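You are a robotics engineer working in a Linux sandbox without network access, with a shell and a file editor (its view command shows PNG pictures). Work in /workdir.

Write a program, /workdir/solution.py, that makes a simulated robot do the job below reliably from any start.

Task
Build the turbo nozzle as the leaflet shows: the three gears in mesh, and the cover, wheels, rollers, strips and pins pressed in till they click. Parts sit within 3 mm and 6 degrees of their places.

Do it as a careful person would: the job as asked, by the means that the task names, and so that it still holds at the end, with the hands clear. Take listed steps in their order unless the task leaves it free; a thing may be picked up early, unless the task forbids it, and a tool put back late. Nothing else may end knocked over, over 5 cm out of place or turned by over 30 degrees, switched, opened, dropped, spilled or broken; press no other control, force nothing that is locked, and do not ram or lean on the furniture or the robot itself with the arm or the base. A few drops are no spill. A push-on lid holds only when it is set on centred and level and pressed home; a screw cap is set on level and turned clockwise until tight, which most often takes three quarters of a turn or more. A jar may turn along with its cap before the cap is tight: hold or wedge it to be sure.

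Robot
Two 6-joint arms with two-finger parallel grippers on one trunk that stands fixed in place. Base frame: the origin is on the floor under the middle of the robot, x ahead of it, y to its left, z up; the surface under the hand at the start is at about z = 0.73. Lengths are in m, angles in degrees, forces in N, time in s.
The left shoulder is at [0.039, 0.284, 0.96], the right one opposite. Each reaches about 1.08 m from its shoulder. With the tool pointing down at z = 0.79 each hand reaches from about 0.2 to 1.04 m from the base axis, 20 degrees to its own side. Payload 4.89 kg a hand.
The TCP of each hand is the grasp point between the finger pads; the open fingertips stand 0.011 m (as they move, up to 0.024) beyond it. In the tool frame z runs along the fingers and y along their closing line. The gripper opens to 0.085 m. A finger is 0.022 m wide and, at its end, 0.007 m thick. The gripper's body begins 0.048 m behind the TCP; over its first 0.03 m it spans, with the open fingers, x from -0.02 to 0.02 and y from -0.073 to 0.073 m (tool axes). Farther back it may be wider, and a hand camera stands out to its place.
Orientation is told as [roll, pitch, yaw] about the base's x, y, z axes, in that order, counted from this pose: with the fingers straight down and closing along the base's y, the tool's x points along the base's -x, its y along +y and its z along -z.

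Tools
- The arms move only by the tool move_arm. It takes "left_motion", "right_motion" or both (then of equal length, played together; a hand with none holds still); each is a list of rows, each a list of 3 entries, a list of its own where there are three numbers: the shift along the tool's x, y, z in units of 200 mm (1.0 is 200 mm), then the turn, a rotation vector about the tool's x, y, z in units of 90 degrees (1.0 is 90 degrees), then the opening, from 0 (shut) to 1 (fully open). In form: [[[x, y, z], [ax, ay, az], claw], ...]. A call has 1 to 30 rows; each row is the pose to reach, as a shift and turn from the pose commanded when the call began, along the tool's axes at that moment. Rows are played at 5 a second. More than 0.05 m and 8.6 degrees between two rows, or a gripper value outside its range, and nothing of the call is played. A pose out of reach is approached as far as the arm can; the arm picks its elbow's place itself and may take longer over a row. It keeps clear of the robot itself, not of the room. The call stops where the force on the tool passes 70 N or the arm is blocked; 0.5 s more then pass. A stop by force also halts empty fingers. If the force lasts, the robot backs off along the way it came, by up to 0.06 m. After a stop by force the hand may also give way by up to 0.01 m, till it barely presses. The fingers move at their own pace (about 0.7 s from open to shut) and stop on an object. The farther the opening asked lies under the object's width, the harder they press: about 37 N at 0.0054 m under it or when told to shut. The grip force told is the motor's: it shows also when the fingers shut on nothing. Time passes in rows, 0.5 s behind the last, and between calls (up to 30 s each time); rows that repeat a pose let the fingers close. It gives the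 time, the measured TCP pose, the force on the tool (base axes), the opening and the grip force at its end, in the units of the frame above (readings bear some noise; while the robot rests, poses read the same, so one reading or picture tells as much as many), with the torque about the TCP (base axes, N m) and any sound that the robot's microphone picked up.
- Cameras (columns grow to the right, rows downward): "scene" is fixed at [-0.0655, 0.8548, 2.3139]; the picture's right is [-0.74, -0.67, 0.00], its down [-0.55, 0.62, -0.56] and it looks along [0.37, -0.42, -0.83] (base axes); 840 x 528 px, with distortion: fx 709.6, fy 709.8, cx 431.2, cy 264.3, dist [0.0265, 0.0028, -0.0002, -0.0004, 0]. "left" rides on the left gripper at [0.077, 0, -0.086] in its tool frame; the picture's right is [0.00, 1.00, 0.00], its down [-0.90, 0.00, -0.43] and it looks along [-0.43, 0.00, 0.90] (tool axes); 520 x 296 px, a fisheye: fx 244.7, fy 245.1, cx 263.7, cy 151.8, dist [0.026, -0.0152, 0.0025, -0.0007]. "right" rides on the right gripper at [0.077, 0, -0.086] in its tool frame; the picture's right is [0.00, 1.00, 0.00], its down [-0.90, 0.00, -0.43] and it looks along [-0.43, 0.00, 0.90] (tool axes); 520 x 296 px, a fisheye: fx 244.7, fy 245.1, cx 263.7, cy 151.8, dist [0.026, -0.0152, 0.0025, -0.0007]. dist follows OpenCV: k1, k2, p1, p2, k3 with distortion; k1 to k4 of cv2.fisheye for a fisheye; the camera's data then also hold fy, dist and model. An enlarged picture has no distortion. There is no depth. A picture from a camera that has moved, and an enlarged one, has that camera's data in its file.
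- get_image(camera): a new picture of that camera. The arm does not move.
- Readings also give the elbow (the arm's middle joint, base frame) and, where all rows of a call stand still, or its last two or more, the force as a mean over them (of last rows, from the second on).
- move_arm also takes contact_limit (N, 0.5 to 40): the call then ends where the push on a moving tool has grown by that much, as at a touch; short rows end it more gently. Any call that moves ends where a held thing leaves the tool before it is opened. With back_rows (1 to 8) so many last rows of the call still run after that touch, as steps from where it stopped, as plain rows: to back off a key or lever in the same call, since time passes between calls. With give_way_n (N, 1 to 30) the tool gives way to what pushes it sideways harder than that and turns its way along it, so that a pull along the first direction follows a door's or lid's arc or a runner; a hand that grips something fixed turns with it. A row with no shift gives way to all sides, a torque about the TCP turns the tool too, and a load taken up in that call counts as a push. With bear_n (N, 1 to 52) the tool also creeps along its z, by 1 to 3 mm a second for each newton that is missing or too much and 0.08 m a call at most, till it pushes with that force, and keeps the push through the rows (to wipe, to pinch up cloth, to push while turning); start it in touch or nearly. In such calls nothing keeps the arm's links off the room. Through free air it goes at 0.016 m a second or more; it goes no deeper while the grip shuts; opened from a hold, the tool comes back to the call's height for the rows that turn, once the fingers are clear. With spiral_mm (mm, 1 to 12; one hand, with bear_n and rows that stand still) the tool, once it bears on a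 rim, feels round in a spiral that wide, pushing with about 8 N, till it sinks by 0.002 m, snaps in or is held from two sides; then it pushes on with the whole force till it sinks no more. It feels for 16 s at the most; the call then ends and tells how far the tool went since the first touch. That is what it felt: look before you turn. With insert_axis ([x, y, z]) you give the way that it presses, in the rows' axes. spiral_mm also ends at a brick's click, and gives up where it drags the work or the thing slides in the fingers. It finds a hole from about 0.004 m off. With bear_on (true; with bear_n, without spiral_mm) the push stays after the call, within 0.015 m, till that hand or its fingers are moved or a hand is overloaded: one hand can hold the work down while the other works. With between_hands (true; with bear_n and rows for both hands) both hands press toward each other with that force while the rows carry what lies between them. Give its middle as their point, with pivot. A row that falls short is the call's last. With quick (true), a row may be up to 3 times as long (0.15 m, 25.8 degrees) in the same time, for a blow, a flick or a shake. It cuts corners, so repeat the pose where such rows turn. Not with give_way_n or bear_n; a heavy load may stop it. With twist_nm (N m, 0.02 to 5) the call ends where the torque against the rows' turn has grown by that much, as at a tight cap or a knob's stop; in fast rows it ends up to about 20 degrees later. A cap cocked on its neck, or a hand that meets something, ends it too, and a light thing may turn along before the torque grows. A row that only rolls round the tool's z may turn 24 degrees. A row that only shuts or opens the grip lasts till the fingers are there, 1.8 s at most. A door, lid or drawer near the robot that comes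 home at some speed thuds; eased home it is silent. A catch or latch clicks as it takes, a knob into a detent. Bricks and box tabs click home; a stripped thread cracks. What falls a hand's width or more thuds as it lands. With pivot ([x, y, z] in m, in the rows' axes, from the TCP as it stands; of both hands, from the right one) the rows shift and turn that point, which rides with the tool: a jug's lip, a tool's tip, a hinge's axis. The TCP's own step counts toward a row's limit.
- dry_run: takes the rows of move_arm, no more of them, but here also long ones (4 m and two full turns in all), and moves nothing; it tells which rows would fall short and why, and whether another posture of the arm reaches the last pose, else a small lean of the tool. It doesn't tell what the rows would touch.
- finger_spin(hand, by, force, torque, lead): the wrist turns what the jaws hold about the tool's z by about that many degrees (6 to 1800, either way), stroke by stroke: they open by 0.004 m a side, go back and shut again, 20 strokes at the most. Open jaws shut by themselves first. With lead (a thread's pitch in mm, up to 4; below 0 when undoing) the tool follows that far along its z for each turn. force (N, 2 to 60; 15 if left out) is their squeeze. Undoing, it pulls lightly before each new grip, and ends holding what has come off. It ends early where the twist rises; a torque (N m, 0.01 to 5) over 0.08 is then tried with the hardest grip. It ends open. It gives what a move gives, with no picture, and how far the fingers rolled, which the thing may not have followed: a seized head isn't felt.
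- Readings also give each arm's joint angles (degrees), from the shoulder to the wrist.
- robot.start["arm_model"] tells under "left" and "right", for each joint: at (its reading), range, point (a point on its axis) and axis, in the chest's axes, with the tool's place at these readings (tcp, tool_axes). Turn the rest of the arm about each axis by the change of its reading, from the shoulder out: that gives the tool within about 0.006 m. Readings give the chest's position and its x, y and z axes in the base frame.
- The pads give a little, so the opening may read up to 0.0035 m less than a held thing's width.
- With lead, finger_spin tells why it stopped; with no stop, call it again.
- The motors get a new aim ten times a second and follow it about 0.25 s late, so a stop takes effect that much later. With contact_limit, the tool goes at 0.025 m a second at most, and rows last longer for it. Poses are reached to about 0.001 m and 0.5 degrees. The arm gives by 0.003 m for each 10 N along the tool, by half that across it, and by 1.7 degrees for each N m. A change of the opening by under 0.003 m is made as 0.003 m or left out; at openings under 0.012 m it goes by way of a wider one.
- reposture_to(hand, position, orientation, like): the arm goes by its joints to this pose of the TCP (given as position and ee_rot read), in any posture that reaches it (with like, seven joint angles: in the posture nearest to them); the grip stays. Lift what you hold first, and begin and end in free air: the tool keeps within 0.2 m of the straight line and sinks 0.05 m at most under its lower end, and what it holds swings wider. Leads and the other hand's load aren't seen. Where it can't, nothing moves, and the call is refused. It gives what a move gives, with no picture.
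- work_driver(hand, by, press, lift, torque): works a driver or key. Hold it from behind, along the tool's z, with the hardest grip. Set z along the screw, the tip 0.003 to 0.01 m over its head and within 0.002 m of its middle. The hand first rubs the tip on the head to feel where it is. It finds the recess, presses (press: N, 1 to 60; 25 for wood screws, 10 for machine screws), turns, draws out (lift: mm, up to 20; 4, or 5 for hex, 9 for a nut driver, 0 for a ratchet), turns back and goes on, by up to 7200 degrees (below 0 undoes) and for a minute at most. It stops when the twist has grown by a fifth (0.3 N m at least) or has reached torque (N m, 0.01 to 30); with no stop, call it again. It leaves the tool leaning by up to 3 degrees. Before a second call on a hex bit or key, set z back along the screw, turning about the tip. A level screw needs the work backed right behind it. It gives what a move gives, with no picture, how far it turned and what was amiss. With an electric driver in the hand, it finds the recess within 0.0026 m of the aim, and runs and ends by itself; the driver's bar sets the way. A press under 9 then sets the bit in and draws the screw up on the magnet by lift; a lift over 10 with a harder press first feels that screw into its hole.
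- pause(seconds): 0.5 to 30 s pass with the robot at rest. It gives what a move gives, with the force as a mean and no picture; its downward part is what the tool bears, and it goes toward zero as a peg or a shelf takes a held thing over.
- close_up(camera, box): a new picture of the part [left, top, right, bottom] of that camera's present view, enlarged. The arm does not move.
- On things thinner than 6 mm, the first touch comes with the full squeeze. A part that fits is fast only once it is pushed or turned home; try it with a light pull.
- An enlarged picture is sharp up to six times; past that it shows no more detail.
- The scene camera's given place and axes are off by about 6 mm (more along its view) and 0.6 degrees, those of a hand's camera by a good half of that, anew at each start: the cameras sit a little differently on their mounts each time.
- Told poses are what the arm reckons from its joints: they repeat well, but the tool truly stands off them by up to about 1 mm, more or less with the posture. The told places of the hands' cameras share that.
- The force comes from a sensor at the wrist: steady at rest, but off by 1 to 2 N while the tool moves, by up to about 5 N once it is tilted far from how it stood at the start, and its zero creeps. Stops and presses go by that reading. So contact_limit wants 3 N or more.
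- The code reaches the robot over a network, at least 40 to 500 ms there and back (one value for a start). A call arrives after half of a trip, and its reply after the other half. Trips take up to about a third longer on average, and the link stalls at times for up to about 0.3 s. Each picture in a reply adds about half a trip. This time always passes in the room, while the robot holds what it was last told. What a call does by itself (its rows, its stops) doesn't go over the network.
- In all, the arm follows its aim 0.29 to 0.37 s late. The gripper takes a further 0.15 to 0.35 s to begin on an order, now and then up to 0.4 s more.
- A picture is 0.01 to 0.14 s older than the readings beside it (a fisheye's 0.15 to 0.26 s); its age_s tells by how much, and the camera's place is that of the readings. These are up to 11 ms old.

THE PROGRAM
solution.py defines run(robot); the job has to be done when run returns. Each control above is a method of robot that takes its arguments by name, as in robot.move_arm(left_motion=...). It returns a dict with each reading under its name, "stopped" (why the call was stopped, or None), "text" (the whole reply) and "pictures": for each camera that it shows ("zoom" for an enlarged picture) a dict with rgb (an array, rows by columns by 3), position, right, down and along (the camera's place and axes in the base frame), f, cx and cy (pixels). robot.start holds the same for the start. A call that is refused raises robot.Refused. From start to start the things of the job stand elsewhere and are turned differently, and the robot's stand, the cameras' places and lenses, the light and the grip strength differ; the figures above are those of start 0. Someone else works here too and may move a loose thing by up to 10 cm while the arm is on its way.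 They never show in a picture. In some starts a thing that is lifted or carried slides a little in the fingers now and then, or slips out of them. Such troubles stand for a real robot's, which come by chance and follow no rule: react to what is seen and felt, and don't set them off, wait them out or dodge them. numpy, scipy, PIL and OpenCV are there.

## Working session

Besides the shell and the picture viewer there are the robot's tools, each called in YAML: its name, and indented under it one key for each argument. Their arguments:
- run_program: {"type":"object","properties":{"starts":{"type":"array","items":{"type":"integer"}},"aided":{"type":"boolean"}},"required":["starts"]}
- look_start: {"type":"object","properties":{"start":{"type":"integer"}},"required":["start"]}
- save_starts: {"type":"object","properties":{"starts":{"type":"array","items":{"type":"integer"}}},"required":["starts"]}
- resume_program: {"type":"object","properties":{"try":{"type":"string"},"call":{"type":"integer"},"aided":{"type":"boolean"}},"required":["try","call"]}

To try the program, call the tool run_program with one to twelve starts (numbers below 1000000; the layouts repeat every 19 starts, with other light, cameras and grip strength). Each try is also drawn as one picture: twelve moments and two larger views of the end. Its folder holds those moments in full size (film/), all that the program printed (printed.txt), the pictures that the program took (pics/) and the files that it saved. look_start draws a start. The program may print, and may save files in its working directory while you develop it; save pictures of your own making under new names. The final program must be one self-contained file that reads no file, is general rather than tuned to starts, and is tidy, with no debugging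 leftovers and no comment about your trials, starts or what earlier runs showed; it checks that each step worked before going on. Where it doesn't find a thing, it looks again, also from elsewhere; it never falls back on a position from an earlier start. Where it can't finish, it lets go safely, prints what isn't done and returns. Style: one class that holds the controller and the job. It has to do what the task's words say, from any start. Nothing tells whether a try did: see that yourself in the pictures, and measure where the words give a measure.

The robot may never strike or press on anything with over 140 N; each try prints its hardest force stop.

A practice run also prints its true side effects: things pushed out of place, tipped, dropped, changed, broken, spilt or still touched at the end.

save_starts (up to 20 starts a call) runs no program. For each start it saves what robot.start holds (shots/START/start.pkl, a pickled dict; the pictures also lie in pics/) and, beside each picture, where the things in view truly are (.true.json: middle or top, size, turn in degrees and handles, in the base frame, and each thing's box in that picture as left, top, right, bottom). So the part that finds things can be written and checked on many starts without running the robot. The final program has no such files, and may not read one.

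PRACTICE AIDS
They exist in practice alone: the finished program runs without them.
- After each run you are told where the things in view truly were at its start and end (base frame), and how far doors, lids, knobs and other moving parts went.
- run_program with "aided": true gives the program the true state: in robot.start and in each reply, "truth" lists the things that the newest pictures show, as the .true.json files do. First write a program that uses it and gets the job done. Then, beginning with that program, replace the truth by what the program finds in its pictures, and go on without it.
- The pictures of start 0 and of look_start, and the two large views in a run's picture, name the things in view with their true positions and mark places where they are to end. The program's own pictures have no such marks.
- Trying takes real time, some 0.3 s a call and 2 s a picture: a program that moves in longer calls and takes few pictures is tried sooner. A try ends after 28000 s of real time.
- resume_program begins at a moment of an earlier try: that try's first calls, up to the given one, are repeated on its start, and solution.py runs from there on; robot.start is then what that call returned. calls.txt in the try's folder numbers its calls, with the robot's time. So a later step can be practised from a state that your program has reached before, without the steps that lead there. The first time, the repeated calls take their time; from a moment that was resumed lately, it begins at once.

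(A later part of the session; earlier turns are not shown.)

```bash
cd /workdir; cat dev/g_ctl.py | sed -n 361,700p
```

```text
        return [thing for thing in self.loose if thing.score > SURE or any(thing is other for other in likeliest)]

    # ------------------------------------------------------------ planning

    def scene(self, without=None):
        """Everything that the hand has to keep clear of."""
        placed = [(HOUSING.solids, np.eye(4), 0.0), (HOLDERS.solids, np.eye(4), 0.2)]
        placed += [(thing.kind.model.solids, thing.T, thing.kind.fringe) for thing in self.built]
        return placed + [(thing.kind.model.solids, thing.T, thing.kind.fringe + (0.3 if thing.close else 1.5))
                         for thing in self.in_the_way() if thing is not without]

    def plan_straight(self, thing, place):
        """How to take a part straight to its place: with the arm on its side or, near the middle, with the other."""
        kind, placed, spot = thing.kind, self.scene(thing), thing.T[:3, 3]
        source = site_of(look_alikes(kind, thing.T), placed, self.leaflet, True, failed=self.failed)
        target = site_of(look_alikes(kind, place), placed, self.leaflet, False, failed=self.failed)
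        for arm in [self.arm_for(spot)] + [self.arm_for(-spot)] * int(abs(spot[1]) < 200):
            plan = plan_transfer(arm, kind, source, target, 13)
            if plan:
                plan.final = True
                return plan
        return None

    def plan_aside(self, thing, place=None):
        """How to take a part to a spot where it can be taken anew, at best one from which it gets to its place."""
        kind, placed, arm = thing.kind, self.scene(thing), self.arm_for(thing.T[:3, 3])
        source, best = site_of(look_alikes(kind, thing.T), placed, self.leaflet, True, failed=self.failed), None
        for side in (arm.side, -arm.side):
            for spot in free_spots(self.scene(), self.leaflet, thing.T[:3, 3], side):
                target = set_down_site(kind, spot, placed, self.leaflet, side)
                plan = plan_transfer(arm, kind, source, target, best.cost - 1.5 if best else 40)
                if plan and place is not None:
                    before, thing.T = thing.T, plan.put.part
                    plan.cost += 0 if self.plan_straight(thing, place) else 12
                    thing.T = before
                if plan and (best is None or plan.cost < best.cost):
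                    best = plan
                if best and best.cost < 12:
                    return best
        return best

    # ------------------------------------------------------------ handling

    def grip(self, arm, kind, plan):
        """Shut the fingers on a part as planned, after a last look at it from just before the grip."""
        arm.opening = plan.take.opening
        if not self.travel(arm, plan.take.tool @ shift(0, 0, -HOVER)):
            return False
        view = self.shoot(arm, carry(plan.take.part, kind.middle), min(kind.radius + 15, 75))
        view.screens.append((HOUSING, np.eye(4), 0.0))
        fit = relocate(kind.model, plan.take.part, [view], belief((1.2, 1.2, 0.5, 1.5, 1.5, 2.0)), (2, 4, 9))
        self.log('before grip', difference(plan.take.part, fit.T), fit.share, fit.total)  #dbg
        self.log_fit(view, [(kind.model, fit.T)], 'pregrip')  #dbg
        if fit.share < 0.48:
            return False
        goal = fit.T @ plan.grip
        way = line_of_poses(goal @ shift(0, 0, 4 - HOVER), goal, 3.5)
        if not self.play(arm, way + [goal], contact_limit=5) and np.linalg.norm(difference(goal, self.tool(arm))[:3]) > 2.2:
            self.glide(arm, goal @ shift(0, 0, -HOVER))
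            return False
        self.set_jaws(arm, 0)
        self.log('gripped', plan.width, self.width(arm), self.state[arm.name + '_grasp_force'], self.force(arm), difference(goal, self.tool(arm)))  #dbg
        miss = inverse(goal) @ self.tool(arm)
        grip = plan.grip @ shift(miss[0, 3], 0, miss[2, 3]) @ turn(Y, rotvec(miss)[1])
        arm.held = Record(kind=kind, grip=grip, width=plan.width, taken=goal)
        if not (self.holding(arm) and -4.0 < self.width(arm) - plan.width < 2.0):
            self.let_go(arm, plan.take.opening)
        return arm.held is not None

    def lift(self, arm):
        lifted = self.glide(arm, shift(0, 0, 18) @ self.tool(arm), 5.0) and self.holding(arm)
        return lifted and self.see_held(arm, self.shoot_held(arm)) is not None

    def holding(self, arm):
        return arm.held is not None and self.width(arm) > 2.0

    def let_go(self, arm, opening):
        arm.opening, arm.held, tool = opening, None, arm.ordered
        self.play(arm, [tool] * 2 + [tool @ shift(0, 0, -back * HOVER) for back in (0.06, 0.2, 0.45, 0.75, 1)])

    def shoot_held(self, arm):
        kind = arm.held.kind
        return self.shoot(arm, carry(self.tool(arm) @ inverse(arm.held.grip), kind.middle), min(kind.radius + 15, 75))

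    def see_held(self, arm, view, bumped=False):
        """Measure how the part sits between the fingers and return its pose; None if it doesn't show there.
        It slides mostly downward; after a bump, or if the jaws have shut further, it has likely slid or turned."""
        held, closing = arm.held, view.tool[:3, 1]
        across = unit(np.cross(closing, Z))
        axes = np.c_[across, closing, np.cross(across, closing)]
        model, expected = held.kind.model, view.tool @ inverse(held.grip)
        fit = relocate(model, expected, [view], belief((0.6, 0.4, 1.5, 1, 1.5, 1), axes), (1.5,))
        if abs(view.opening - held.width) > 4:
            held.width, bumped = view.opening, True
        if bumped or fit.share < 0.75:
            turns = [angle * closing for angle in (-28, -14, -6, 6, 14, 28)]
            slipped = relocate(model, expected, [view], belief((1.5, 0.4, 4, 1, 8, 1), axes), (4, 12), turns)
            if slipped.share > fit.share + 0.02: self.log('   slip?', np.kron(np.eye(2), axes).T @ difference(expected, slipped.T), slipped.share, 'vs', fit.share)  #dbg
            fit = slipped if slipped.share > fit.share + (0.03 if bumped else 0.13) else fit
        self.log('in hand', np.kron(np.eye(2), axes).T @ difference(expected, fit.T), fit.share, fit.total, 'pic', self.n)  #dbg
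        if fit.share < 0.38:
            self.log_fit(view, [(held.kind.model, fit.T)], 'lost')  #dbg
            return None
        held.grip = inverse(fit.T) @ view.tool
        return fit.T

    def housing_in(self, views, kind, T):
        """Where the housing shows around a part: it can shift in its fences, and the arm's reckoning is a little off."""
        for view in views:
            view.screens += [(kind.model, T, 1.0), (FENCES, np.eye(4), 0.0)]
            view.screens += [(thing.kind.model, thing.T, -0.9) for thing in self.built]
        fit = relocate(TRAY, np.eye(4), views, belief((2, 2, 0.6, 0.1, 0.1, 0.3)), (2, 5))
        self.log('housing here', difference(shift(T[:3, 3]), fit.T @ shift(T[:3, 3])), fit.share, fit.total)  #dbg
        return fit.T

    def aim(self, arm, plan, bumped):
        """From over its place, the tool's pose that seats the held part; None if the hold won't do."""
        kind = arm.held.kind
        view = self.shoot(arm, carry(plan.put.part, kind.middle) + 0.5 * HOVER * Z, np.clip(kind.radius + 25, 50, 90))
        seen = self.see_held(arm, view, bumped)
        if seen is None:
            return None
        frame = self.housing_in([view], kind, seen)
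        self.log_fit(view, [(TRAY, frame), (kind.model, seen)], 'align')  #dbg
        goal = rolled_like(kind, plan.put.part, seen) @ arm.held.grip
        if not clear_at(arm, plan.site, goal, arm.held.width):
            self.log('NOT CLEAR with this hold')  #dbg
            return None
        return frame @ goal

    def lower(self, arm, goal, feel):
        """Lower the held part toward its place, if need be feeling round for it; True if it has gone in."""
        def height():
            return self.tool(arm)[2, 3] - goal[2, 3]

        kind = arm.held.kind
        self.log_touch(arm, None, goal)  #dbg
        if self.descend(arm, shift(kind.sidestep, 0, kind.entered + 4) @ goal, 2.0, 5):
            self.descend(arm, shift(0, 0, -2) @ goal, 1.5, 5)
        self.log_touch(arm, 'touch', goal)  #dbg
        if height() > kind.entered and self.holding(arm):
            self.bear(arm, 9, **({'spiral_mm': 4} if feel else {}))
            self.log_touch(arm, '   felt' if feel else '   leaned', goal)  #dbg
        if height() > kind.entered and self.holding(arm) and not (feel or self.clicked):
            self.bear(arm, 6, WIGGLE)
            self.log_touch(arm, '   wiggled', goal)  #dbg
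        astray = np.linalg.norm(self.tool(arm)[:2, 3] - goal[:2, 3]) > 5
        return self.holding(arm) and (self.clicked or height() < kind.entered and not astray)

    def push_home(self, arm):
        """Push ever harder till the click is heard."""
        for newtons in PUSHES:
            if not self.clicked:
                self.bear(arm, newtons)
                self.log_touch(arm, '   push %d' % newtons)  #dbg
        return self.clicked

    def ease(self, arm):
        """Take the push off the part."""
        if self.force(arm)[2] - arm.idle_force > 4:
            self.bear(arm, 1)
            self.log_touch(arm, '   eased')  #dbg

    def sits(self, arm, kind, target):
        """Whether pictures show a part in its place. If they don't, or it has yet to click, it is noted as loose there."""
        middle = carry(target, kind.middle)
        for closely in (False, True):
            views = self.look_closely(arm, kind, middle) if closely else [self.shoot(arm, middle, np.clip(kind.radius + 25, 50, 90))]
            if not views:
                break
            frame = self.housing_in(views, kind, target)
            for view in views:
                view.screens.append((TRAY, frame, -0.5))
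            fit = relocate(kind.model, frame @ target, views, belief((0.7, 0.7, 3, 3, 3, 2)), (2, 6))
            off = misplacement(kind, frame @ target, fit.T)
            self.log('seated', difference(frame @ target, fit.T), fit.share, fit.total, 'off', off, 'clicked' if self.clicked else '', 'pic', self.n)  #dbg
            self.log_fit(views[-1], [(kind.model, fit.T)], 'seated')  #dbg
            if self.clicked and kind.clicks: return True  #dbg
            if fit.share > 0.6 and off < 2.5 and not kind.clicks:
                return True
        self.note([Record(kind=kind, T=inverse(frame) @ fit.T, score=2.0, close=True)])
        return False

    def insert(self, arm, plan):
        """Build in the held part, trying a little to each side if it doesn't go in at once. A hold with which it
        twice goes in but doesn't click is given up."""
        kind, entries, self.clicked = arm.held.kind, 0, False
        probes = PROBES if self.travel(arm, shift(0, 0, HOVER) @ plan.put.tool) else []
        for attempt, offset in enumerate(probes):
            goal = self.aim(arm, plan, attempt > 0) if self.holding(arm) and entries < 2 else None
            if goal is None:
                break
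            entered = self.lower(arm, shift(*offset, 0) @ goal, kind.name == 'lock pin' or attempt > 4)
            seated = entered and (not kind.clicks or self.push_home(arm))
            entries += entered
            self.ease(arm)
            if not seated:
                self.glide(arm, shift(0, 0, goal[2, 3] + HOVER - self.tool(arm)[2, 3]) @ self.tool(arm), 4.0)
                self.log_touch(arm, '   lifted')  #dbg
            if seated or not self.holding(arm):
                self.let_go(arm, plan.put.opening)
                return self.sits(arm, kind, plan.put.part)  #dbg
                return kind.clicks and self.clicked or self.sits(arm, kind, plan.put.part)
        self.failed.append(plan.put.tool)
        return False

    def set_down(self, arm, target, opening):
        """Put the held part down in a pose."""
        kind = arm.held.kind
        if not (self.travel(arm, shift(0, 0, 14) @ target @ arm.held.grip) and self.holding(arm)):
            return
        view = self.shoot_held(arm)
        seen = self.see_held(arm, view)
        target = target if seen is None else rolled_like(kind, target, seen)
        self.log_fit(view, [(kind.model, target if seen is None else seen)], 'setdown')  #dbg
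        self.descend(arm, shift(0, 0, -4) @ target @ arm.held.grip, 1.5, 3)
        self.log('touch', difference(target @ arm.held.grip, self.tool(arm)), self.force(arm) - arm.idle_force * Z)  #dbg
        self.let_go(arm, opening)
        self.note([Record(kind=kind, T=target, score=2.0, close=True)])

    def free_hand(self, arm):
        """Lay aside a part that can't go where it should, or note where it left the fingers."""
        self.set_jaws(arm, 0)
        if self.holding(arm):
            held = arm.held
            R = (held.taken @ inverse(held.grip))[:3, :3]
            targets = [resting_pose(held.kind, R, spot) for spot in free_spots(self.scene(), self.leaflet, held.taken[:3, 3], arm.side)]
            target = max(targets, key=lambda T: min(room_to_spare(arm, (T @ held.grip)[None], self.leaflet)[0], 10))
            self.log('LAY ASIDE', target[:3, 3])  #dbg
            self.set_down(arm, target, min(held.width + 10, FULL_OPENING))
        if arm.held:
            self.log('LOST', arm.held.kind.name, self.tool(arm)[:3, 3], self.width(arm))  #dbg
            self.leads.append(self.tool(arm)[:2, 3])
            self.let_go(arm, min(arm.held.width + 10, FULL_OPENING))

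    def transfer(self, thing, plan):
        """Carry out a plan; True if it has built the part in."""
        arm, done = plan.arm, False
        self.log_plan(plan)  #dbg
        if not self.grip(arm, thing.kind, plan):
            self.failed.append(plan.take.tool)
            self.missed.append(thing)
            return False
        self.forget(thing)
        if self.lift(arm):
            if plan.final:
                done = self.insert(arm, plan)
            else:
                self.set_down(arm, plan.put.part, plan.put.opening)
        if arm.held:
            self.free_hand(arm)
        return done

    # ------------------------------------------------------------ the job

    def make_room(self, thing):
        """Move away a neighbour that keeps the fingers from a part."""
        others = [other for other in self.in_the_way() if other is not thing and gap_between(other, thing) < 25]
        for other in sorted(others, key=lambda other: gap_between(other, thing)):
            other = self.inspect(self.arm_for(other.T[:3, 3]), other)
            plan = other and self.plan_aside(other)
            if plan:
                self.transfer(other, plan)
                return True
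        return False

    def push_free(self, thing):
        """Push a part that the fingers can't take gently out into the open."""
        arm = self.arm_for(thing.T[:3, 3])
        stroke = plan_push(arm, thing, self.scene(thing), self.leaflet, self.failed)
        self.log('PUSH', None if stroke is None else carry(stroke[0], Z * fingertip(0)), None if stroke is None else difference(*stroke))  #dbg
        if stroke is not None:
            arm.opening = 0.0
            if self.travel(arm, stroke[0]):
                self.glide(arm, stroke[1], 3.0, contact_limit=5)
            self.let_go(arm, 0.0)
            self.failed.append(stroke[0])
            self.leads.append(stroke[1][:2, 3])
            self.forget(thing)

    def build_in(self, kind, place):
        """Find a part and bring it to its place, by way of a free spot if need be; True once it is built in."""
        for _ in range(12):
            thing = self.find(kind)
            if thing is None:
                return False
            plan = self.plan_straight(thing, place) or self.plan_aside(thing, place)
            if plan is None: self.log('plan NONE')  #dbg
            if (plan is None or plan.cost > AWKWARD or self.misses(thing)) and self.make_room(thing):
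                continue
            if plan is None or self.misses(thing) > 2:
                thing.score = LIKELY
                self.missed.append(thing)
                self.push_free(thing)
            elif self.transfer(thing, plan):
                return True
        return False

    def prepare(self):
        """Each arm checks its camera, finds the housing and looks over its side of the table. The large parts, which
        the hands have to keep clear of, must be known from the outset."""
        for arm in self.arms[::-1]:
            if not (self.calibrate(arm) and self.find_housing(arm)):
                return False
            for x, y in SURVEY:
                self.scan(arm, (x, arm.side * y))
        return all(self.wanted(kind) or self.find(kind) for kind in KINDS.values() if kind.radius > 50)

    def run(self):
        steps = [(kind, place) for kind in KINDS.values() for place in kind.places]
        steps = self.pick_steps(steps)  #dbg
        if self.prepare():
            for kind, place in steps[len(self.built):]:
                self.checkpoint(kind)  #dbg
                if not self.build_in(kind, place):
                    break
                self.built.append(Record(kind=kind, T=place))
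                self.failed, self.missed, self.leads = [], [], []
                self.loose = [thing for thing in self.loose if self.missing(thing.kind)]
        self.checkpoint(None)  #dbg
        for arm in self.arms:
            if not arm.parked:
                self.park(arm)
        missing = [kind.name for kind, _ in steps[len(self.built):]]
        print('Not built in: ' + ', '.join(missing) + '.' if missing else 'The turbo nozzle is built.')


def run(robot):
    cv2.setNumThreads(1)
    Debug(robot).run(); return  #dbg
    NozzleBuilder(robot).run()
```

```bash
cd /workdir; cat dev/f_plan.py
```

```text
# ---------------------------------------------------------------- planning grips (housing's frame)

CELL, MAP_REACH, TALLEST = 0.5, 190, 52.0
MARGINS, MARGIN_COSTS = (0.6, 1.3, 2.5, 4.5), (np.inf, 5.0, 1.8, 0.6, 0.0)
HOVER, RELEASE_GAP, PUSH_LENGTH = 32.0, 4.0, 36.0


def relief(placed, middle):
    """Height maps of the scene around a spot, one for each margin; placed lists (solids, pose, growth)."""
    corner = middle[:2] - MAP_REACH
    ticks = np.arange(0, 2 * MAP_REACH, CELL)
    grid = np.stack(np.meshgrid(corner[0] + ticks, corner[1] + ticks, indexing='ij'), -1).astype(np.float32)
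    top = level_at(grid).astype(np.float32)
    for solids, T, growth in placed:
        for solid in solids:
            spots = carry(T, solid.corners)[:, :2] - corner
            low, high = np.clip([(spots.min(0) - growth) / CELL, (spots.max(0) + growth) / CELL + 2], 0, len(ticks)).astype(int)
            window = np.s_[low[0]:high[0], low[1]:high[1]]
            normals = solid.normals @ T[:3, :3].T
            rise = np.where(np.abs(normals[:, 2]) < 1e-4, 1e-4, normals[:, 2])
            heights = (solid.offsets + growth + normals @ T[:3, 3] - grid[window] @ normals[:, :2].T) / rise
            roof, floor = heights[..., rise > 0].min(-1), heights[..., rise < 0].max(-1)
            top[window] = np.where(roof >= floor, np.maximum(top[window], roof), top[window])
    maps = []
    for margin in MARGINS:
        size = 2 * int(round(margin / CELL)) + 1
        level = cv2.dilate(top, cv2.getStructuringElement(cv2.MORPH_ELLIPSE, (size, size))) + min(margin, 0.5 * margin + 0.7)
        maps.append(np.pad(level, 1, constant_values=TALLEST))
    return Record(corner=corner - 1.5 * CELL, maps=np.stack(maps).reshape(len(MARGINS), -1), size=len(ticks) + 2)


def skin(solids, spacing):
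    """Points spread over the surfaces of some solids."""
    points = []
    for solid in solids:
        for a, b, c in solid.corners[ConvexHull(solid.corners).simplices]:
            count = int(max(np.linalg.norm(b - a), np.linalg.norm(c - a), np.linalg.norm(c - b)) / spacing) + 1
            u, v = (w.reshape(-1, 1) / count for w in np.triu_indices(count + 1))
            points.append(a + v * (b - a) + u * (c - b))
    points = np.vstack([solid.corners for solid in solids] + points)
    return points[np.sort(np.unique(np.floor(points / spacing), axis=0, return_index=True)[1])]


@lru_cache(maxsize=None)
def hand_points(opening):
    """Points on the gripper: those near the fingertips, and the rest."""
    linkage, tip = linkage_solids(opening), fingertip(opening)
    fingers = np.vstack([skin(pad_solids(opening)[2:], 2.5), skin([linkage[0], linkage[2]], 4.0)])
    pads = np.vstack([solid.corners for solid in pad_solids(opening)])
    near = np.vstack([pads, fingers[fingers[:, 2] > tip - 14]])
    far = np.vstack([fingers[fingers[:, 2] <= tip - 14][::2], skin([linkage[1], linkage[3]], 10), skin(linkage[4:7], 12),
                     skin(linkage[7:], 45)])
    return near.astype(np.float32), far.astype(np.float32)


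@lru_cache(maxsize=None)
def hand_corners(opening):
    corners = np.vstack([solid.corners for solid in pad_solids(opening) + linkage_solids(opening)])
    return corners[ConvexHull(corners).vertices]


def placed_points(poses, points):
    return points @ poses[..., :3, :3].swapaxes(-1, -2).astype(np.float32) + poses[..., None, :3, 3].astype(np.float32)


def cells_under(ground, points):
    cells = np.clip(((points[..., :2] - ground.corner) / CELL).astype(np.int32), 0, ground.size - 1)
    return cells[..., 0] * ground.size + cells[..., 1]


def margins_kept(ground, poses, points):
    """For each tool pose, how many of the margins the points keep from the scene."""
    world = placed_points(poses, points)
    cells = cells_under(ground, world)
    return sum((world[..., 2] > level[cells]).all(-1).astype(int) for level in ground.maps)


def room_to_spare(arm, poses, leaflet, opening=40):
    """How far, at tool poses, the arm stays from the end of its reach, the leaflet, the walls and the table."""
    stance = posture(arm, arm.frame @ poses)
    links = carry(inverse(arm.frame), stance.links)
    hand = placed_points(poses, hand_points(opening)[1][::4])
    gaps = [stance.spare, links[..., 2].min(-1) - 125]
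    for points, margin in ((links, 70), (hand, 8)):
        nearest = np.minimum(depth_outside(leaflet, points), np.minimum(BACK_WALL - points[..., 0], points[..., 1] - SIDE_WALL))
        gaps.append(nearest.min(-1) - margin)
    return np.min(gaps, 0)


@lru_cache(maxsize=None)
def grips_for(name):
    """All tool poses (in the part's frame) that hold a kind of part, with their widths and how poor each is."""
    kind = KINDS[name]
    body = skin(kind.model.solids, 2.0)
    poses, widths, costs = [], [], []
    for hold in kind.holds:
        closing, middle = np.eye(3)[hold.axis], hold.contact.mean(0)
        wider = body[np.abs((body - middle) @ closing) > hold.width / 2 + 0.4]
        wider = wider[np.abs((wider - middle) @ closing) < hold.width / 2 + 14]
        for angle in [0] if kind.turned and hold.axis == 1 else np.arange(0, 360, 7.5):
            ahead = spin(closing, angle) @ -Z
            across = np.cross(closing, ahead)
            first = np.min((hold.contact - middle) @ ahead)
            for depth in first + np.array([3.5, 4.5, 5.5, 6.5, 8, 10, 12, 15, 19]):
                for offset in (0, -3, 3, -6, 6, -9, 9):
                    tip = middle + depth * ahead + offset * across
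                    inside = [pad_margin((tip - points) @ ahead, (points - tip) @ across) for points in (hold.contact, wider)]
                    bite, touching = inside[0].max(), hold.contact[inside[0] > 0.5]
                    palm = body[((tip - body) @ ahead > 55) & (np.abs((body - tip) @ across) < 22)]
                    if bite < 2.5 or np.any(inside[1] > -1.2) or len(palm):
                        continue
                    spread = np.sqrt(touching.var(0).sum())
                    cost = 0.25 * max(6 - bite, 0) ** 2 + 0.6 * max(4.5 - spread, 0) + (offset / 9) ** 2
                    for s in (1, -1):
                        poses.append(pose(np.c_[s * across, s * closing, ahead], tip - fingertip(hold.width) * ahead))
                        widths.append(hold.width)
                        costs.append(cost + hold.cost)
    return Record(poses=np.array(poses), widths=np.array(widths), costs=np.array(costs))


def pad_margin(behind, sideways):
    """How far points lie inside the outline of a pad, given their distances behind its tip and beside its middle."""
    edge = 11 - np.abs(sideways)
    return np.minimum(np.minimum(behind, edge), (behind + edge - 3) / np.sqrt(2))


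def levelled(kind, T):
    """A turned part's pose, rolled about its axis so that its x lies level."""
    if not kind.turned:
        return T
    level = unit(np.cross(T[:3, 1], Z)) if abs(T[2, 1]) < 0.999 else unit(np.cross(T[:3, 1], np.cross(X, T[:3, 1])))
    return pose(np.c_[level, T[:3, 1], np.cross(level, T[:3, 1])], T[:3, 3])


def look_alikes(kind, T):
    """All poses in which the part fills the same room as in pose T."""
    rolls = np.arange(0, 360, 7.5) if kind.turned else [0]
    return np.array([levelled(kind, T) @ pose(twin @ spin(Y, roll)) for twin in kind.twins for roll in rolls])


def rolled_like(kind, T, other):
    """A turned part's pose, rolled about its axis to come nearest to another pose."""
    return T @ turn(Y, rotvec(inverse(T) @ other)[1]) if kind.turned else T


def misplacement(kind, T, other):
    """How far any point of a part lies between two of its poses; a turned part may roll."""
    corners = kind.model.corners
    return np.linalg.norm(carry(rolled_like(kind, T, other), corners) - carry(other, corners), axis=1).max()


def lean_costs(tools, weight):
    """A cost for tool poses that lean, most of all when one finger lies over the other."""
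    tilt, slope = np.degrees(np.arccos(np.clip(-tools[..., 2, 2], -1, 1))), np.degrees(np.arcsin(np.abs(tools[..., 2, 1]).clip(0, 1)))
    return np.where((tilt < 62) & (slope < 42), weight * (tilt / 30) ** 2 + (slope / 14) ** 2, np.inf)


def stance_costs(arm, site, tools, width):
    """The costs of tool poses at a site where the jaws close on or let go of a width, and the opening for each."""
    best, openings = np.full(len(tools), np.inf), np.zeros(len(tools))
    corners = placed_points(tools, hand_corners(round(width)))
    live = np.flatnonzero(corners[..., 2].min(-1) > TABLE_LEVEL + 0.5)
    kept = margins_kept(site.ground, tools[live], hand_points(round(width))[0])
    live, kept = live[kept > 0], kept[kept > 0]
    spare = np.minimum(*(room_to_spare(arm, tools[live] @ shift(0, 0, -back), site.leaflet) for back in (0, HOVER + 20)))
    live, kept, spare = live[spare > 0], kept[spare > 0], spare[spare > 0]
    stance = posture(arm, arm.frame @ tools[live])
    extra = (stance.angles[:, 3] / 170) ** 2 + np.maximum(1 - spare / 25, 0)
    for failed in site.failed:
        alike = np.abs(np.sum(tools[live, :3, 1:3] * failed[:3, 1:3], 1)).min(-1) > np.cos(np.radians(12))
        extra = extra + 4 * (alike & (np.linalg.norm(tools[live, :3, 3] - failed[:3, 3], axis=1) < 14))
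    for gap, gap_cost in site.gaps:
        opening = round(min(width + gap, FULL_OPENING))
        near, far = (margins_kept(site.ground, tools[live], points) for points in hand_points(opening))
        costs = np.take(MARGIN_COSTS, np.minimum(np.minimum(kept, near), np.take((0, 0, 1, 2, 4), far))) + gap_cost + extra
        better = costs < best[live]
        best[live[better]], openings[live[better]] = costs[better], opening
    return best, openings


def clear_at(arm, site, tool, width):
    """Whether the hand fits at a site in a pose that was not planned; the fingertips may just graze."""
    tools = np.array([shift(offset) @ tool for offset in 1.2 * np.array([Z, Z + X, Z - X, Z + Y, Z - Y])])
    return np.isfinite(stance_costs(arm, site, tools, width)[0] + lean_costs(tools, 0.0)).any()


def plan_transfer(arm, kind, source, target, ceiling=40.0):
    """The best grip that takes a part from one site to another: its cost, its width and, for both sites, the
    part's pose, the tool's pose and the opening. None if there is no such grip."""
    grips = grips_for(kind.name)
    sites = (target, source)
    leans = []
    for site in sites:
        rows = np.einsum('sj,gjk->gsk', site.poses[:, 2, :3], grips.poses[:, :3, :3])
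        leans.append(lean_costs(np.broadcast_to(rows[..., None, :], rows.shape[:2] + (3, 3)), site.weight) + site.costs)
    bounds = grips.costs + leans[0].min(1) + leans[1].min(1)
    order = np.argsort(bounds, kind='stable')
    best = None
    for start in range(0, len(order), 60):
        chunk = order[start:start + 60]
        chunk = chunk[bounds[chunk] < ceiling - 0.3]
        for width in np.unique(grips.widths[chunk]):
            batch, totals, ends = chunk[grips.widths[chunk] == width], bounds.copy(), []
            for site, lean in zip(sites, leans):
                extra = lean[batch] - lean[batch].min(1, keepdims=True)
                rows, columns = np.nonzero(extra < np.minimum(ceiling - totals[batch], 6)[:, None])
                costs, openings = np.full(extra.shape, np.inf), np.zeros(extra.shape)
                costs[rows, columns], openings[rows, columns] = \
                    stance_costs(arm, site, site.poses[columns] @ grips.poses[batch[rows]], width)
                chosen = np.argmin(costs + extra, 1)
                totals[batch] += (costs + extra)[np.arange(len(batch)), chosen]
                ends.append((site.poses[chosen], openings[np.arange(len(batch)), chosen]))
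            i = np.argmin(totals[batch])
            if totals[batch[i]] < ceiling:
                ceiling, grip = totals[batch[i]], grips.poses[batch[i]]
                put, take = (Record(part=parts[i], tool=parts[i] @ grip, opening=openings[i]) for parts, openings in ends)
                best = Record(arm=arm, cost=ceiling, grip=grip, width=width, take=take, put=put, site=target, final=False)
    return best


def site_of(poses, placed, leaflet, taking, costs=0.0, failed=()):
    """Where a part lies or is to lie, with the scene around it and the tool poses that did not work there."""
    gaps = ((12, 0.0), (8, 0.5), (5, 1.5)) if taking else ((7, 0.0), (RELEASE_GAP, 0.5))
    return Record(poses=poses, ground=relief(placed, poses[0, :3, 3]), leaflet=leaflet, gaps=gaps, costs=costs,
                  weight=1.0 if taking else 1.3, failed=failed)


def free_spots(placed, leaflet, near, side):
    """Roomy spots on the board or the table for setting a part down, the best first."""
    spots = np.stack(np.meshgrid(np.arange(-190.0, 200, 10), side * np.arange(-40.0, 500 if side > 0 else 380, 10), [0.0]), -1).reshape(-1, 3)
    room = np.abs(depth_outside(box(BOARD_X, BOARD_Y, (-200, 200)), spots)) + 12
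    room = np.minimum(room, depth_outside(leaflet, spots) - 30)
    for solids, T, _ in placed:
        outlines = [solid.corners for solid in solids] if len(solids) < 100 else [np.vstack([s.corners for s in solids])]
        for corners in outlines:
            low, high = (end(carry(T, corners)[:, :2], 0) for end in (np.min, np.max))
            room = np.minimum(room, np.linalg.norm(np.maximum(np.maximum(low - spots[:, :2], spots[:, :2] - high), 0), axis=1))
    merit = np.minimum(room, 75) - 0.06 * np.linalg.norm(spots[:, :2] - near[:2], axis=1) - 12 * ~on_board(spots)
    chosen = []
    for spot in spots[np.argsort(-merit)][:400]:
        if len(chosen) < 3 and all(np.linalg.norm(spot - other) > 70 for other in chosen):
            chosen.append(spot)
    return chosen


def set_down_site(kind, spot, placed, leaflet, side):
    """The ways to leave a part at a spot; those from which it is easily built in cost least. A part on its side is
    best taken again with its top toward the arm's own side, where the hand has room to lean."""
    poses, costs = [], []
    for rank, stand in enumerate(kind.stands):
        for yaw in range(-180, 180, 30):
            for roll in (0, 180) if kind.turned else (0,):
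                poses.append(resting_pose(kind, spin(Z, yaw) @ stand @ spin(Y, roll), spot))
                costs.append(10 * rank + 3 * (1 - side * poses[-1][1, 2]) if rank else 0.4 * abs(np.sin(np.radians(yaw))))
    return site_of(np.array(poses), placed, leaflet, False, np.array(costs))


def plan_push(arm, thing, placed, leaflet, failed):
    """The tool poses between which the shut fingertips push a part toward open ground; None if they can't."""
    middle, body = carry(thing.T, thing.kind.middle), carry(thing.T, skin(thing.kind.model.solids, 2.0))
    placed, low, high = placed + [([leaflet], np.eye(4), 0.0)], body[:, 2].min(), body[:, 2].max()
    before, after = (site_of(thing.T[None], placed + part, leaflet, True, failed=failed)
                     for part in ([(thing.kind.model.solids, thing.T, 1.0)], []))
    before.gaps = after.gaps = ((0, 0.0),)
    relief_ = after.ground.maps[0]
    crowding = cv2.GaussianBlur(np.clip(relief_ - low - 2, 0, 20).reshape(after.ground.size, -1), (0, 0), 15 / CELL).ravel()
    strokes, costs = [], []
    for heading in range(0, 360, 15):
        ahead, aside = spin(Z, heading)[:, :2].T
        swept = body + np.arange(4, PUSH_LENGTH, 3)[:, None, None] * ahead
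        if np.any(swept[..., 2] + 3 < relief_[cells_under(after.ground, swept)]):
            continue
        for level in np.linspace(min(low + 5, high - 3), high - 3, 4):
            met = body[(body[:, 2] > level + 1) & (np.abs((body - middle) @ aside) < 6)]
            for yaw, lean in product((0, 90, 180, 270), (0, -20, 20, -40, 40)) if len(met) else ():
                tip = np.r_[middle[:2], level] + np.min((met - middle) @ ahead) * ahead
                T = pose(spin(Z, heading + yaw) @ spin(Y, lean) @ DOWN, tip) @ shift(0, 0, -fingertip(0))
                strokes.append([shift(way * ahead) @ T for way in np.linspace(-24, PUSH_LENGTH - 8, 6)])
                costs.append(3 * crowding[cells_under(after.ground, swept[-1])].mean() + 2 * (level - low) / (high - low))
    if not strokes:
        return None
    strokes = np.array(strokes)
    stances = [stance_costs(arm, after if i else before, strokes[:, i], 0)[0] for i in range(6)]
    costs = costs + np.max(stances, 0) + lean_costs(strokes[:, 0], 1.0)
    return strokes[np.argmin(costs), [0, -1]] if np.isfinite(costs.min()) else None
```

```bash
cd /workdir; cat dev/h_dbg.py dev/build.py dev/x4.py; cat dev/syn.py; ls dev/claim
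```

```text
import os, pickle, json, time
np.set_printoptions(linewidth=200, suppress=True, precision=2)


class Counting:
    def __init__(self, robot):
        self._robot, self.calls, self.start, self.Refused = robot, 0, robot.start, robot.Refused
    def __getattr__(self, name):
        f = getattr(self._robot, name)
        def call(**kw):
            self.calls += 1
            return f(**kw)
        return call


class Debug(NozzleBuilder):
    def __init__(self, robot):
        robot = Counting(robot); self.t0 = time.time(); self.n = 0; self.was = False
        self.out = open('log.txt', 'w', buffering=1); os.makedirs('v', exist_ok=True)
        if RESUME:
            self.robot, self.state = robot, robot.start
            d = pickle.load(open(RESUME, 'rb')); robot.calls = d.pop('calls'); self.state = {**d.pop('state'), **robot.start}
            self.__dict__.update(d); self.was = True
            for t in self.loose + self.built: t.kind = KINDS[t.kind.name]
        else:
            super().__init__(robot)
    def prepare(self): return self.was or super().prepare()
    def pick_steps(self, steps): return steps
    def checkpoint(self, kind):
        d = {k: v for k, v in self.__dict__.items() if k not in ('robot', 'out', 't0', 'n', 'was', 'goal', 'idle')}; d['calls'] = self.robot.calls
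        pickle.dump(d, open('state%02d.pkl' % len(self.built), 'wb'))
        self.log('=== step', len(self.built), kind and kind.name, 'call', self.robot.calls, 'real %.0f cpu %.0f' % (time.time() - self.t0, time.process_time()))
    def log(self, *a):
        print('%5.0f' % self.state['time'], *['%.2f' % v if isinstance(v, (float, np.floating)) else v for v in a], file=self.out)
    def log_move(self, arm, goal, options):
        if self.state['stopped']: self.log('      stopped:', self.state['stopped'][:14 if 'contact_limit' in options else 150], options, difference(goal, self.tool(arm)))
        elif np.abs(difference(goal, self.tool(arm))).max() > 4 and abs(self.force(arm)[2]) < 6: self.log('      short', difference(goal, self.tool(arm)))
        for l in self.state['text'].split('\n'):
            if 'sound' in l.lower() or 'heard' in l.lower(): self.log('      ', l[:120])
    def log_touch(self, arm, name, goal=None):
        tq = np.array(self.state[arm.name + '_wrist_torque']); f = self.force(arm)
        if goal is not None: self.goal = goal
        if name is None: self.idle = (f, tq); return
        f, tq = f - self.idle[0], tq - self.idle[1]; R = arm.frame[:3, :3].T; f, tq = R @ f, R @ tq
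        part = self.tool(arm) @ inverse(arm.held.grip); tq = tq + np.cross((self.tool(arm)[:3, 3] - part[:3, 3]) / 1000, f)
        self.log(name, difference(self.goal, self.tool(arm)), 'F', f.round(1), 'at', (1000 * np.array([-tq[1], tq[0]]) / f[2]).round() if f[2] > 1.5 else '', 'w %.1f' % self.width(arm))
    def log_view(self, arm, view):
        self.n += 1; view.n = self.n
        cv2.imwrite('v/%03d.png' % self.n, view.rgb[:, :, ::-1])
        pickle.dump(dict(f=view.f, centre=view.centre, camera=view.camera, tool=view.tool, opening=view.opening, grey=arm.grey, held=arm.held and (arm.held.kind.name, arm.held.grip, arm.held.width),
                         built=[(t.kind.name, t.T) for t in self.built], leaflet=self.leaflet), open('v/%03d.pkl' % self.n, 'wb'))
    def log_fit(self, view, items, name):
        im = (255 * (view.rgb[:, :, ::-1] / 255.0) ** 0.65).astype(np.uint8).copy()
        for i, (m, T) in enumerate(items):
            p, t = visible_lines(m, T, view)
            if not len(p): continue
            for a, b in zip(*drawn_lines(view, T, p, t)):
                d = np.array([b[1], -b[0]]) * 1.2
                cv2.line(im, tuple(np.rint((a - d) * 16).astype(int)), tuple(np.rint((a + d) * 16).astype(int)), [(0, 255, 0), (255, 0, 255), (0, 0, 255)][i % 3], 1, cv2.LINE_AA, 4)
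        cv2.putText(im, '%d %s' % (view.n, name), (3, 20), 0, 0.7, (0, 255, 255), 2)
        cv2.imwrite('v/%03d_%s.jpg' % (view.n, name), im); self.log('      picture', view.n, name) if False else None
    def log_plan(self, p):
        lean = lambda T: '%3.0f/%2.0f' % (np.degrees(np.arccos(min(1, -T[2, 2]))) * (1 if T[2, 0] >= -1e-3 else -1), np.degrees(np.arcsin(abs(T[2, 1]))))
        self.log('plan', 'NONE' if p is None else '%s %s c%.1f w%.0f %s>%s open %.0f %.0f to %s tip %s' % (p.arm.name, 'final' if p.final else 'VIA', p.cost, p.width, lean(p.take.tool), lean(p.put.tool), p.take.opening, p.put.opening, p.put.part[:3, 3], carry(p.grip, Z * fingertip(p.width))), 'pic', self.n)
import sys,re
final='final' in sys.argv
src=''.join(open(f'/workdir/dev/{f}.py').read() for f in ('a_geo','b_models','b_parts','c_vis','d_kin','e_find','f_plan','g_ctl'))
if final:
    src=''.join(l for l in src.splitlines(True) if not l.rstrip().endswith('#dbg'))
else:
    res=[a for a in sys.argv[1:] if a.endswith('.pkl')]
    src+=f'\n\nRESUME = {res[0] if res else None!r}\n'+open('/workdir/dev/h_dbg.py').read()
    for a in sys.argv[1:]:
        if a.endswith('.py'): src+='\n\n'+open(a).read()
compile(src,'s','exec'); open('/workdir/solution.py','w').write(src); print(len(src.splitlines()),'lines')


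class Dropper(Debug):
    """Practice only: lets a part fall over the housing once at each step from some step on."""
    def insert(self, arm, plan):
        k = len(self.built)
        if not hasattr(self, 'first'):
            seed = int(1e4 * self.robot.start['left_position'][0] + 7e4 * self.robot.start['right_position'][1]) % 100000
            self.rng, self.dropped = np.random.default_rng(seed), set()
            self.first = FIRST[seed % len(FIRST)]
            for i, k0 in enumerate(FIRST):
                try: os.mkdir('/workdir/dev/claim/%d' % i); self.first = k0; break
                except OSError: pass
            self.log('first drop at', self.first, os.getcwd())
        if k < self.first or k in self.dropped or arm.held.kind.name in ('sole',):
            return super().insert(arm, plan)
        self.dropped.add(k)
        back = unit(np.r_[arm.held.taken[:2, 3] - plan.put.tool[:2, 3], 0])
        goal = self.raised(arm, shift(back * self.rng.uniform(5, 45)) @ plan.put.tool)
        held = arm.held
        for T in self.viewpoints(arm, (20, 0, 20), 330, (15, 25, 35), offsets=(-90, 0, 90)):
            self.travel(arm, T); self.shoot(arm, (20, 0, 20), 165); self.log('reference pic', self.n)
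        self.travel(arm, goal)
        self.set_jaws(arm, min(held.width + 25, 85)); self.play(arm, [arm.ordered] * 5)
        self.log('DROPPED', held.kind.name, carry(self.tool(arm) @ inverse(held.grip), held.kind.middle))
        arm.held = None
        for T in self.viewpoints(arm, (20, 0, 20), 330, (15, 25, 35), offsets=(-90, 0, 90)):
            self.travel(arm, T); self.shoot(arm, (20, 0, 20), 165); self.log('after pic', self.n)
        truth = self.robot.get_image(camera=arm.name).get('truth', [])
        for t in (truth['things'] if isinstance(truth, dict) else truth):
            if isinstance(t, dict) and held.kind.name.split()[-1] in t.get('name', '') and 'centre' in t:
                self.log('   truth', t['name'], carry(inverse(arm.frame), 1000 * np.array(t['centre'])), t.get('yaw'), t.get('tilt'))
        self.travel(arm, goal)
        arm.held = held
        return False


FIRST = [0, 2, 3, 4, 5, 6, 8, 8, 9, 10, 10, 13]


def run(robot):
    cv2.setNumThreads(1)
    Dropper(robot).run()
exec(open('/workdir/dev/lib2.py').read())
from scipy.optimize import minimize
import collections
NAMES={'block':'bearing block','roll':'brush roll','gear':'idler gear','turbine':'turbine','sole':'sole','wheel':'wheel','roller':'roller','strip':'bristle strip','pin':'lock pin','cover':'cover'}
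SPOTS=collections.defaultdict(list)
for s in range(100,119):
    L=json.load(open(glob.glob(f'/workdir/shots/{s}/pics/*scene*.true.json')[0])); L=L if isinstance(L,list) else L['things']
    h=[t for t in L if 'housing' in t['name']][0]; o=1000*np.array(h['centre'])-(48,0,0)
    for t in L:
        if t['name'].split()[-1] in NAMES: SPOTS[NAMES[t['name'].split()[-1]]].append(1000*np.array(t['centre'])[:2]-o[:2])
SKIN={k:skin(v.model.solids,2.5) for k,v in KINDS.items()}
def vol(k):
    g=np.random.default_rng(0).uniform(k.model.corners.min(0),k.model.corners.max(0),(20000,3))
    return g[np.min([depth_outside(s,g) for s in k.model.solids],0)<0].mean(0)
COM={k:vol(v) for k,v in KINDS.items()}
RESTS={'bearing block':[np.eye(3)]*5+[spin(X,90),spin(Y,90),spin(X,90)],'idler gear':[np.eye(3),np.eye(3),spin(X,60)],'turbine':[np.eye(3),spin(X,20)],'brush roll':[np.eye(3)],
 'cover':[np.eye(3)],'roller':[np.eye(3)]*5+[spin(X,55)],'bristle strip':[spin(Y,90)]*9+[np.eye(3)],'wheel':[np.eye(3)]*3+[spin(X,70)],'sole':[np.eye(3)],'lock pin':[np.eye(3)]*8+[spin(X,22),spin(X,-90)]}
def heightmap(placed,middle):
    global MARGINS
    old=MARGINS; MARGINS=(0.0,)
    try: return relief(placed,middle)
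    finally: MARGINS=old
def settle(kind,R,xy,g):
    P=SKIN[kind.name]-COM[kind.name]
    def h(a):
        W=P@(spin(np.r_[a,0],1)@R).T; c=np.clip(((W[:,:2]+xy-g.corner)/CELL).astype(int),0,g.size-1)
        return (g.maps[0][c[:,0]*g.size+c[:,1]]-W[:,2]).max()
    r=minimize(h,[0,0],method='Nelder-Mead',options=dict(initial_simplex=[[0,0],[4,0],[0,4]],maxfev=120))
    R=spin(np.r_[r.x,0],1)@R
    return pose(R,np.r_[xy,r.fun]-R@COM[kind.name]),np.hypot(*r.x)
def layout(rng,leaflet):
    things=[]; static=[(HOUSING.solids,np.eye(4),0.0),(HOLDERS.solids,np.eye(4),0.0)]
    for kind in sorted(KINDS.values(),key=lambda k:-k.radius):
        for _ in kind.places:
            for tries in range(200):
                xy=SPOTS[kind.name][rng.integers(len(SPOTS[kind.name]))]+rng.normal(0,25 if kind.name!='sole' else 6,2)
                yaw=rng.uniform(0,360) if kind.name!='sole' else rng.normal(0,4)
                R=spin(Z,yaw)@RESTS[kind.name][rng.integers(len(RESTS[kind.name]))]
                T=resting_pose(kind,R,np.r_[xy,0]); W=carry(T,SKIN[kind.name][::2])
                others=static+[(t.kind.model.solids,t.T,0) for t in things]+[([leaflet],np.eye(4),0)]
                def free(W):
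                    for solids,U,_ in others:
                        V=carry(inverse(U),W); lo,hi=V.min(0),V.max(0)
                        for s in solids:
                            if np.all(s.corners.min(0)<hi) and np.all(s.corners.max(0)>lo) and depth_outside(s,V).min()<0: return False
                    return True
                if in_housing(xy,5) or not free(W): continue
                T,ang=settle(kind,R,xy,heightmap([],np.r_[xy,0]))
                if ang<35 and free(carry(T,SKIN[kind.name][::2])): break
            things.append(Record(kind=kind,T=T,score=1.2,close=False))
    return things
class Sim(NozzleBuilder):
    def log(self,*a): pass
    def find(self,kind):
        for t in self.wanted(kind):
            if self.misses(t) and t.score<1: continue
            if self.inspect(self.arm_for(t.T[:3,3]),t): return t
        self.ev+='?'
    def inspect(self,arm,thing,slants=None):
        kind=thing.kind; d=200+1.2*max(0,kind.radius-30)
        if not any(self.viewpoints(arm,carry(thing.T,kind.middle),d,s,offsets=(-.27*d,.27*d)) for s in ((12,22,32),(36,28,0))): return None
        thing.close,thing.score=True,1.2
        for o in self.loose:
            if gap_between(o,thing)<30: o.close=True
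        return thing
    def make_room(self,thing):
        r=super().make_room(thing); self.ev+='R' if r else 'r'; return r
    def push_free(self,thing):
        t0=time.time(); st=plan_push(self.arm_for(thing.T[:3,3]),thing,self.scene(thing),self.leaflet,self.failed)
        if st is None: self.ev+='p'; return
        d=unit(st[1][:3,3]-st[0][:3,3]); self.ev+='P(%s z%.0f lean%.0f %.0fs)'%(d[:2].round(1),carry(st[0],Z*fingertip(0))[2],angle_between(st[0][:3,2],-Z),time.time()-t0)
        xy=carry(thing.T,COM[thing.kind.name])[:2]+33*d[:2]; self.forget(thing)
        self.loose.append(Record(kind=thing.kind,T=settle(thing.kind,thing.T[:3,:3],xy,heightmap([],np.r_[xy,0]))[0],score=1.2,close=False))
    def transfer(self,thing,plan):
        self.ev+=('F' if plan.final else 'v')+('%.0f'%plan.cost if plan.cost>14 else '')
        if plan.final: self.forget(thing)
        else: thing.T=plan.put.part
        return plan.final
def make(seed):
    rng=np.random.default_rng(seed); b0=state('028_start112',0); b=Sim.__new__(Sim); b.__dict__.update({k:v for k,v in b0.__dict__.items() if k not in('log','log_fit')})
    o=(rng.choice([541,591,641,691]),rng.choice([-60,-10,40,90]),743)
    for a in b.arms: a.frame=shift(o); a.opening=40
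    b.loose=layout(rng,b.leaflet); b.missed=[]; b.origin=o; return b
def play(b,upto=99):
    out=[]
    for k,(kind,place) in enumerate([(kind,p) for kind in KINDS.values() for p in kind.places]):
        if k>=upto: break
        b.ev=''; ok=b.build_in(kind,place)
        if b.ev not in('F','vF'): out.append('%d:%s'%(k,b.ev))
        if not ok:
            t=b.wanted(kind)[0]; out.append('**FAIL %s %s up %s**'%(kind.name,t.T[:3,3].round(),t.T[2,:3].round(2))); b.forget(t)
        b.built.append(Record(kind=kind,T=place)); b.failed,b.missed=[],[]
    return out
if __name__=='__main__':
    for seed in eval(sys.argv[1]):
        t0=time.time(); b=make(seed); print(seed,b.origin[:2].__repr__().replace('np.int64',''),*play(b),'%.0fs'%(time.time()-t0),flush=True)
0
1
10
11
2
3
4
5
6
7
8
9
```

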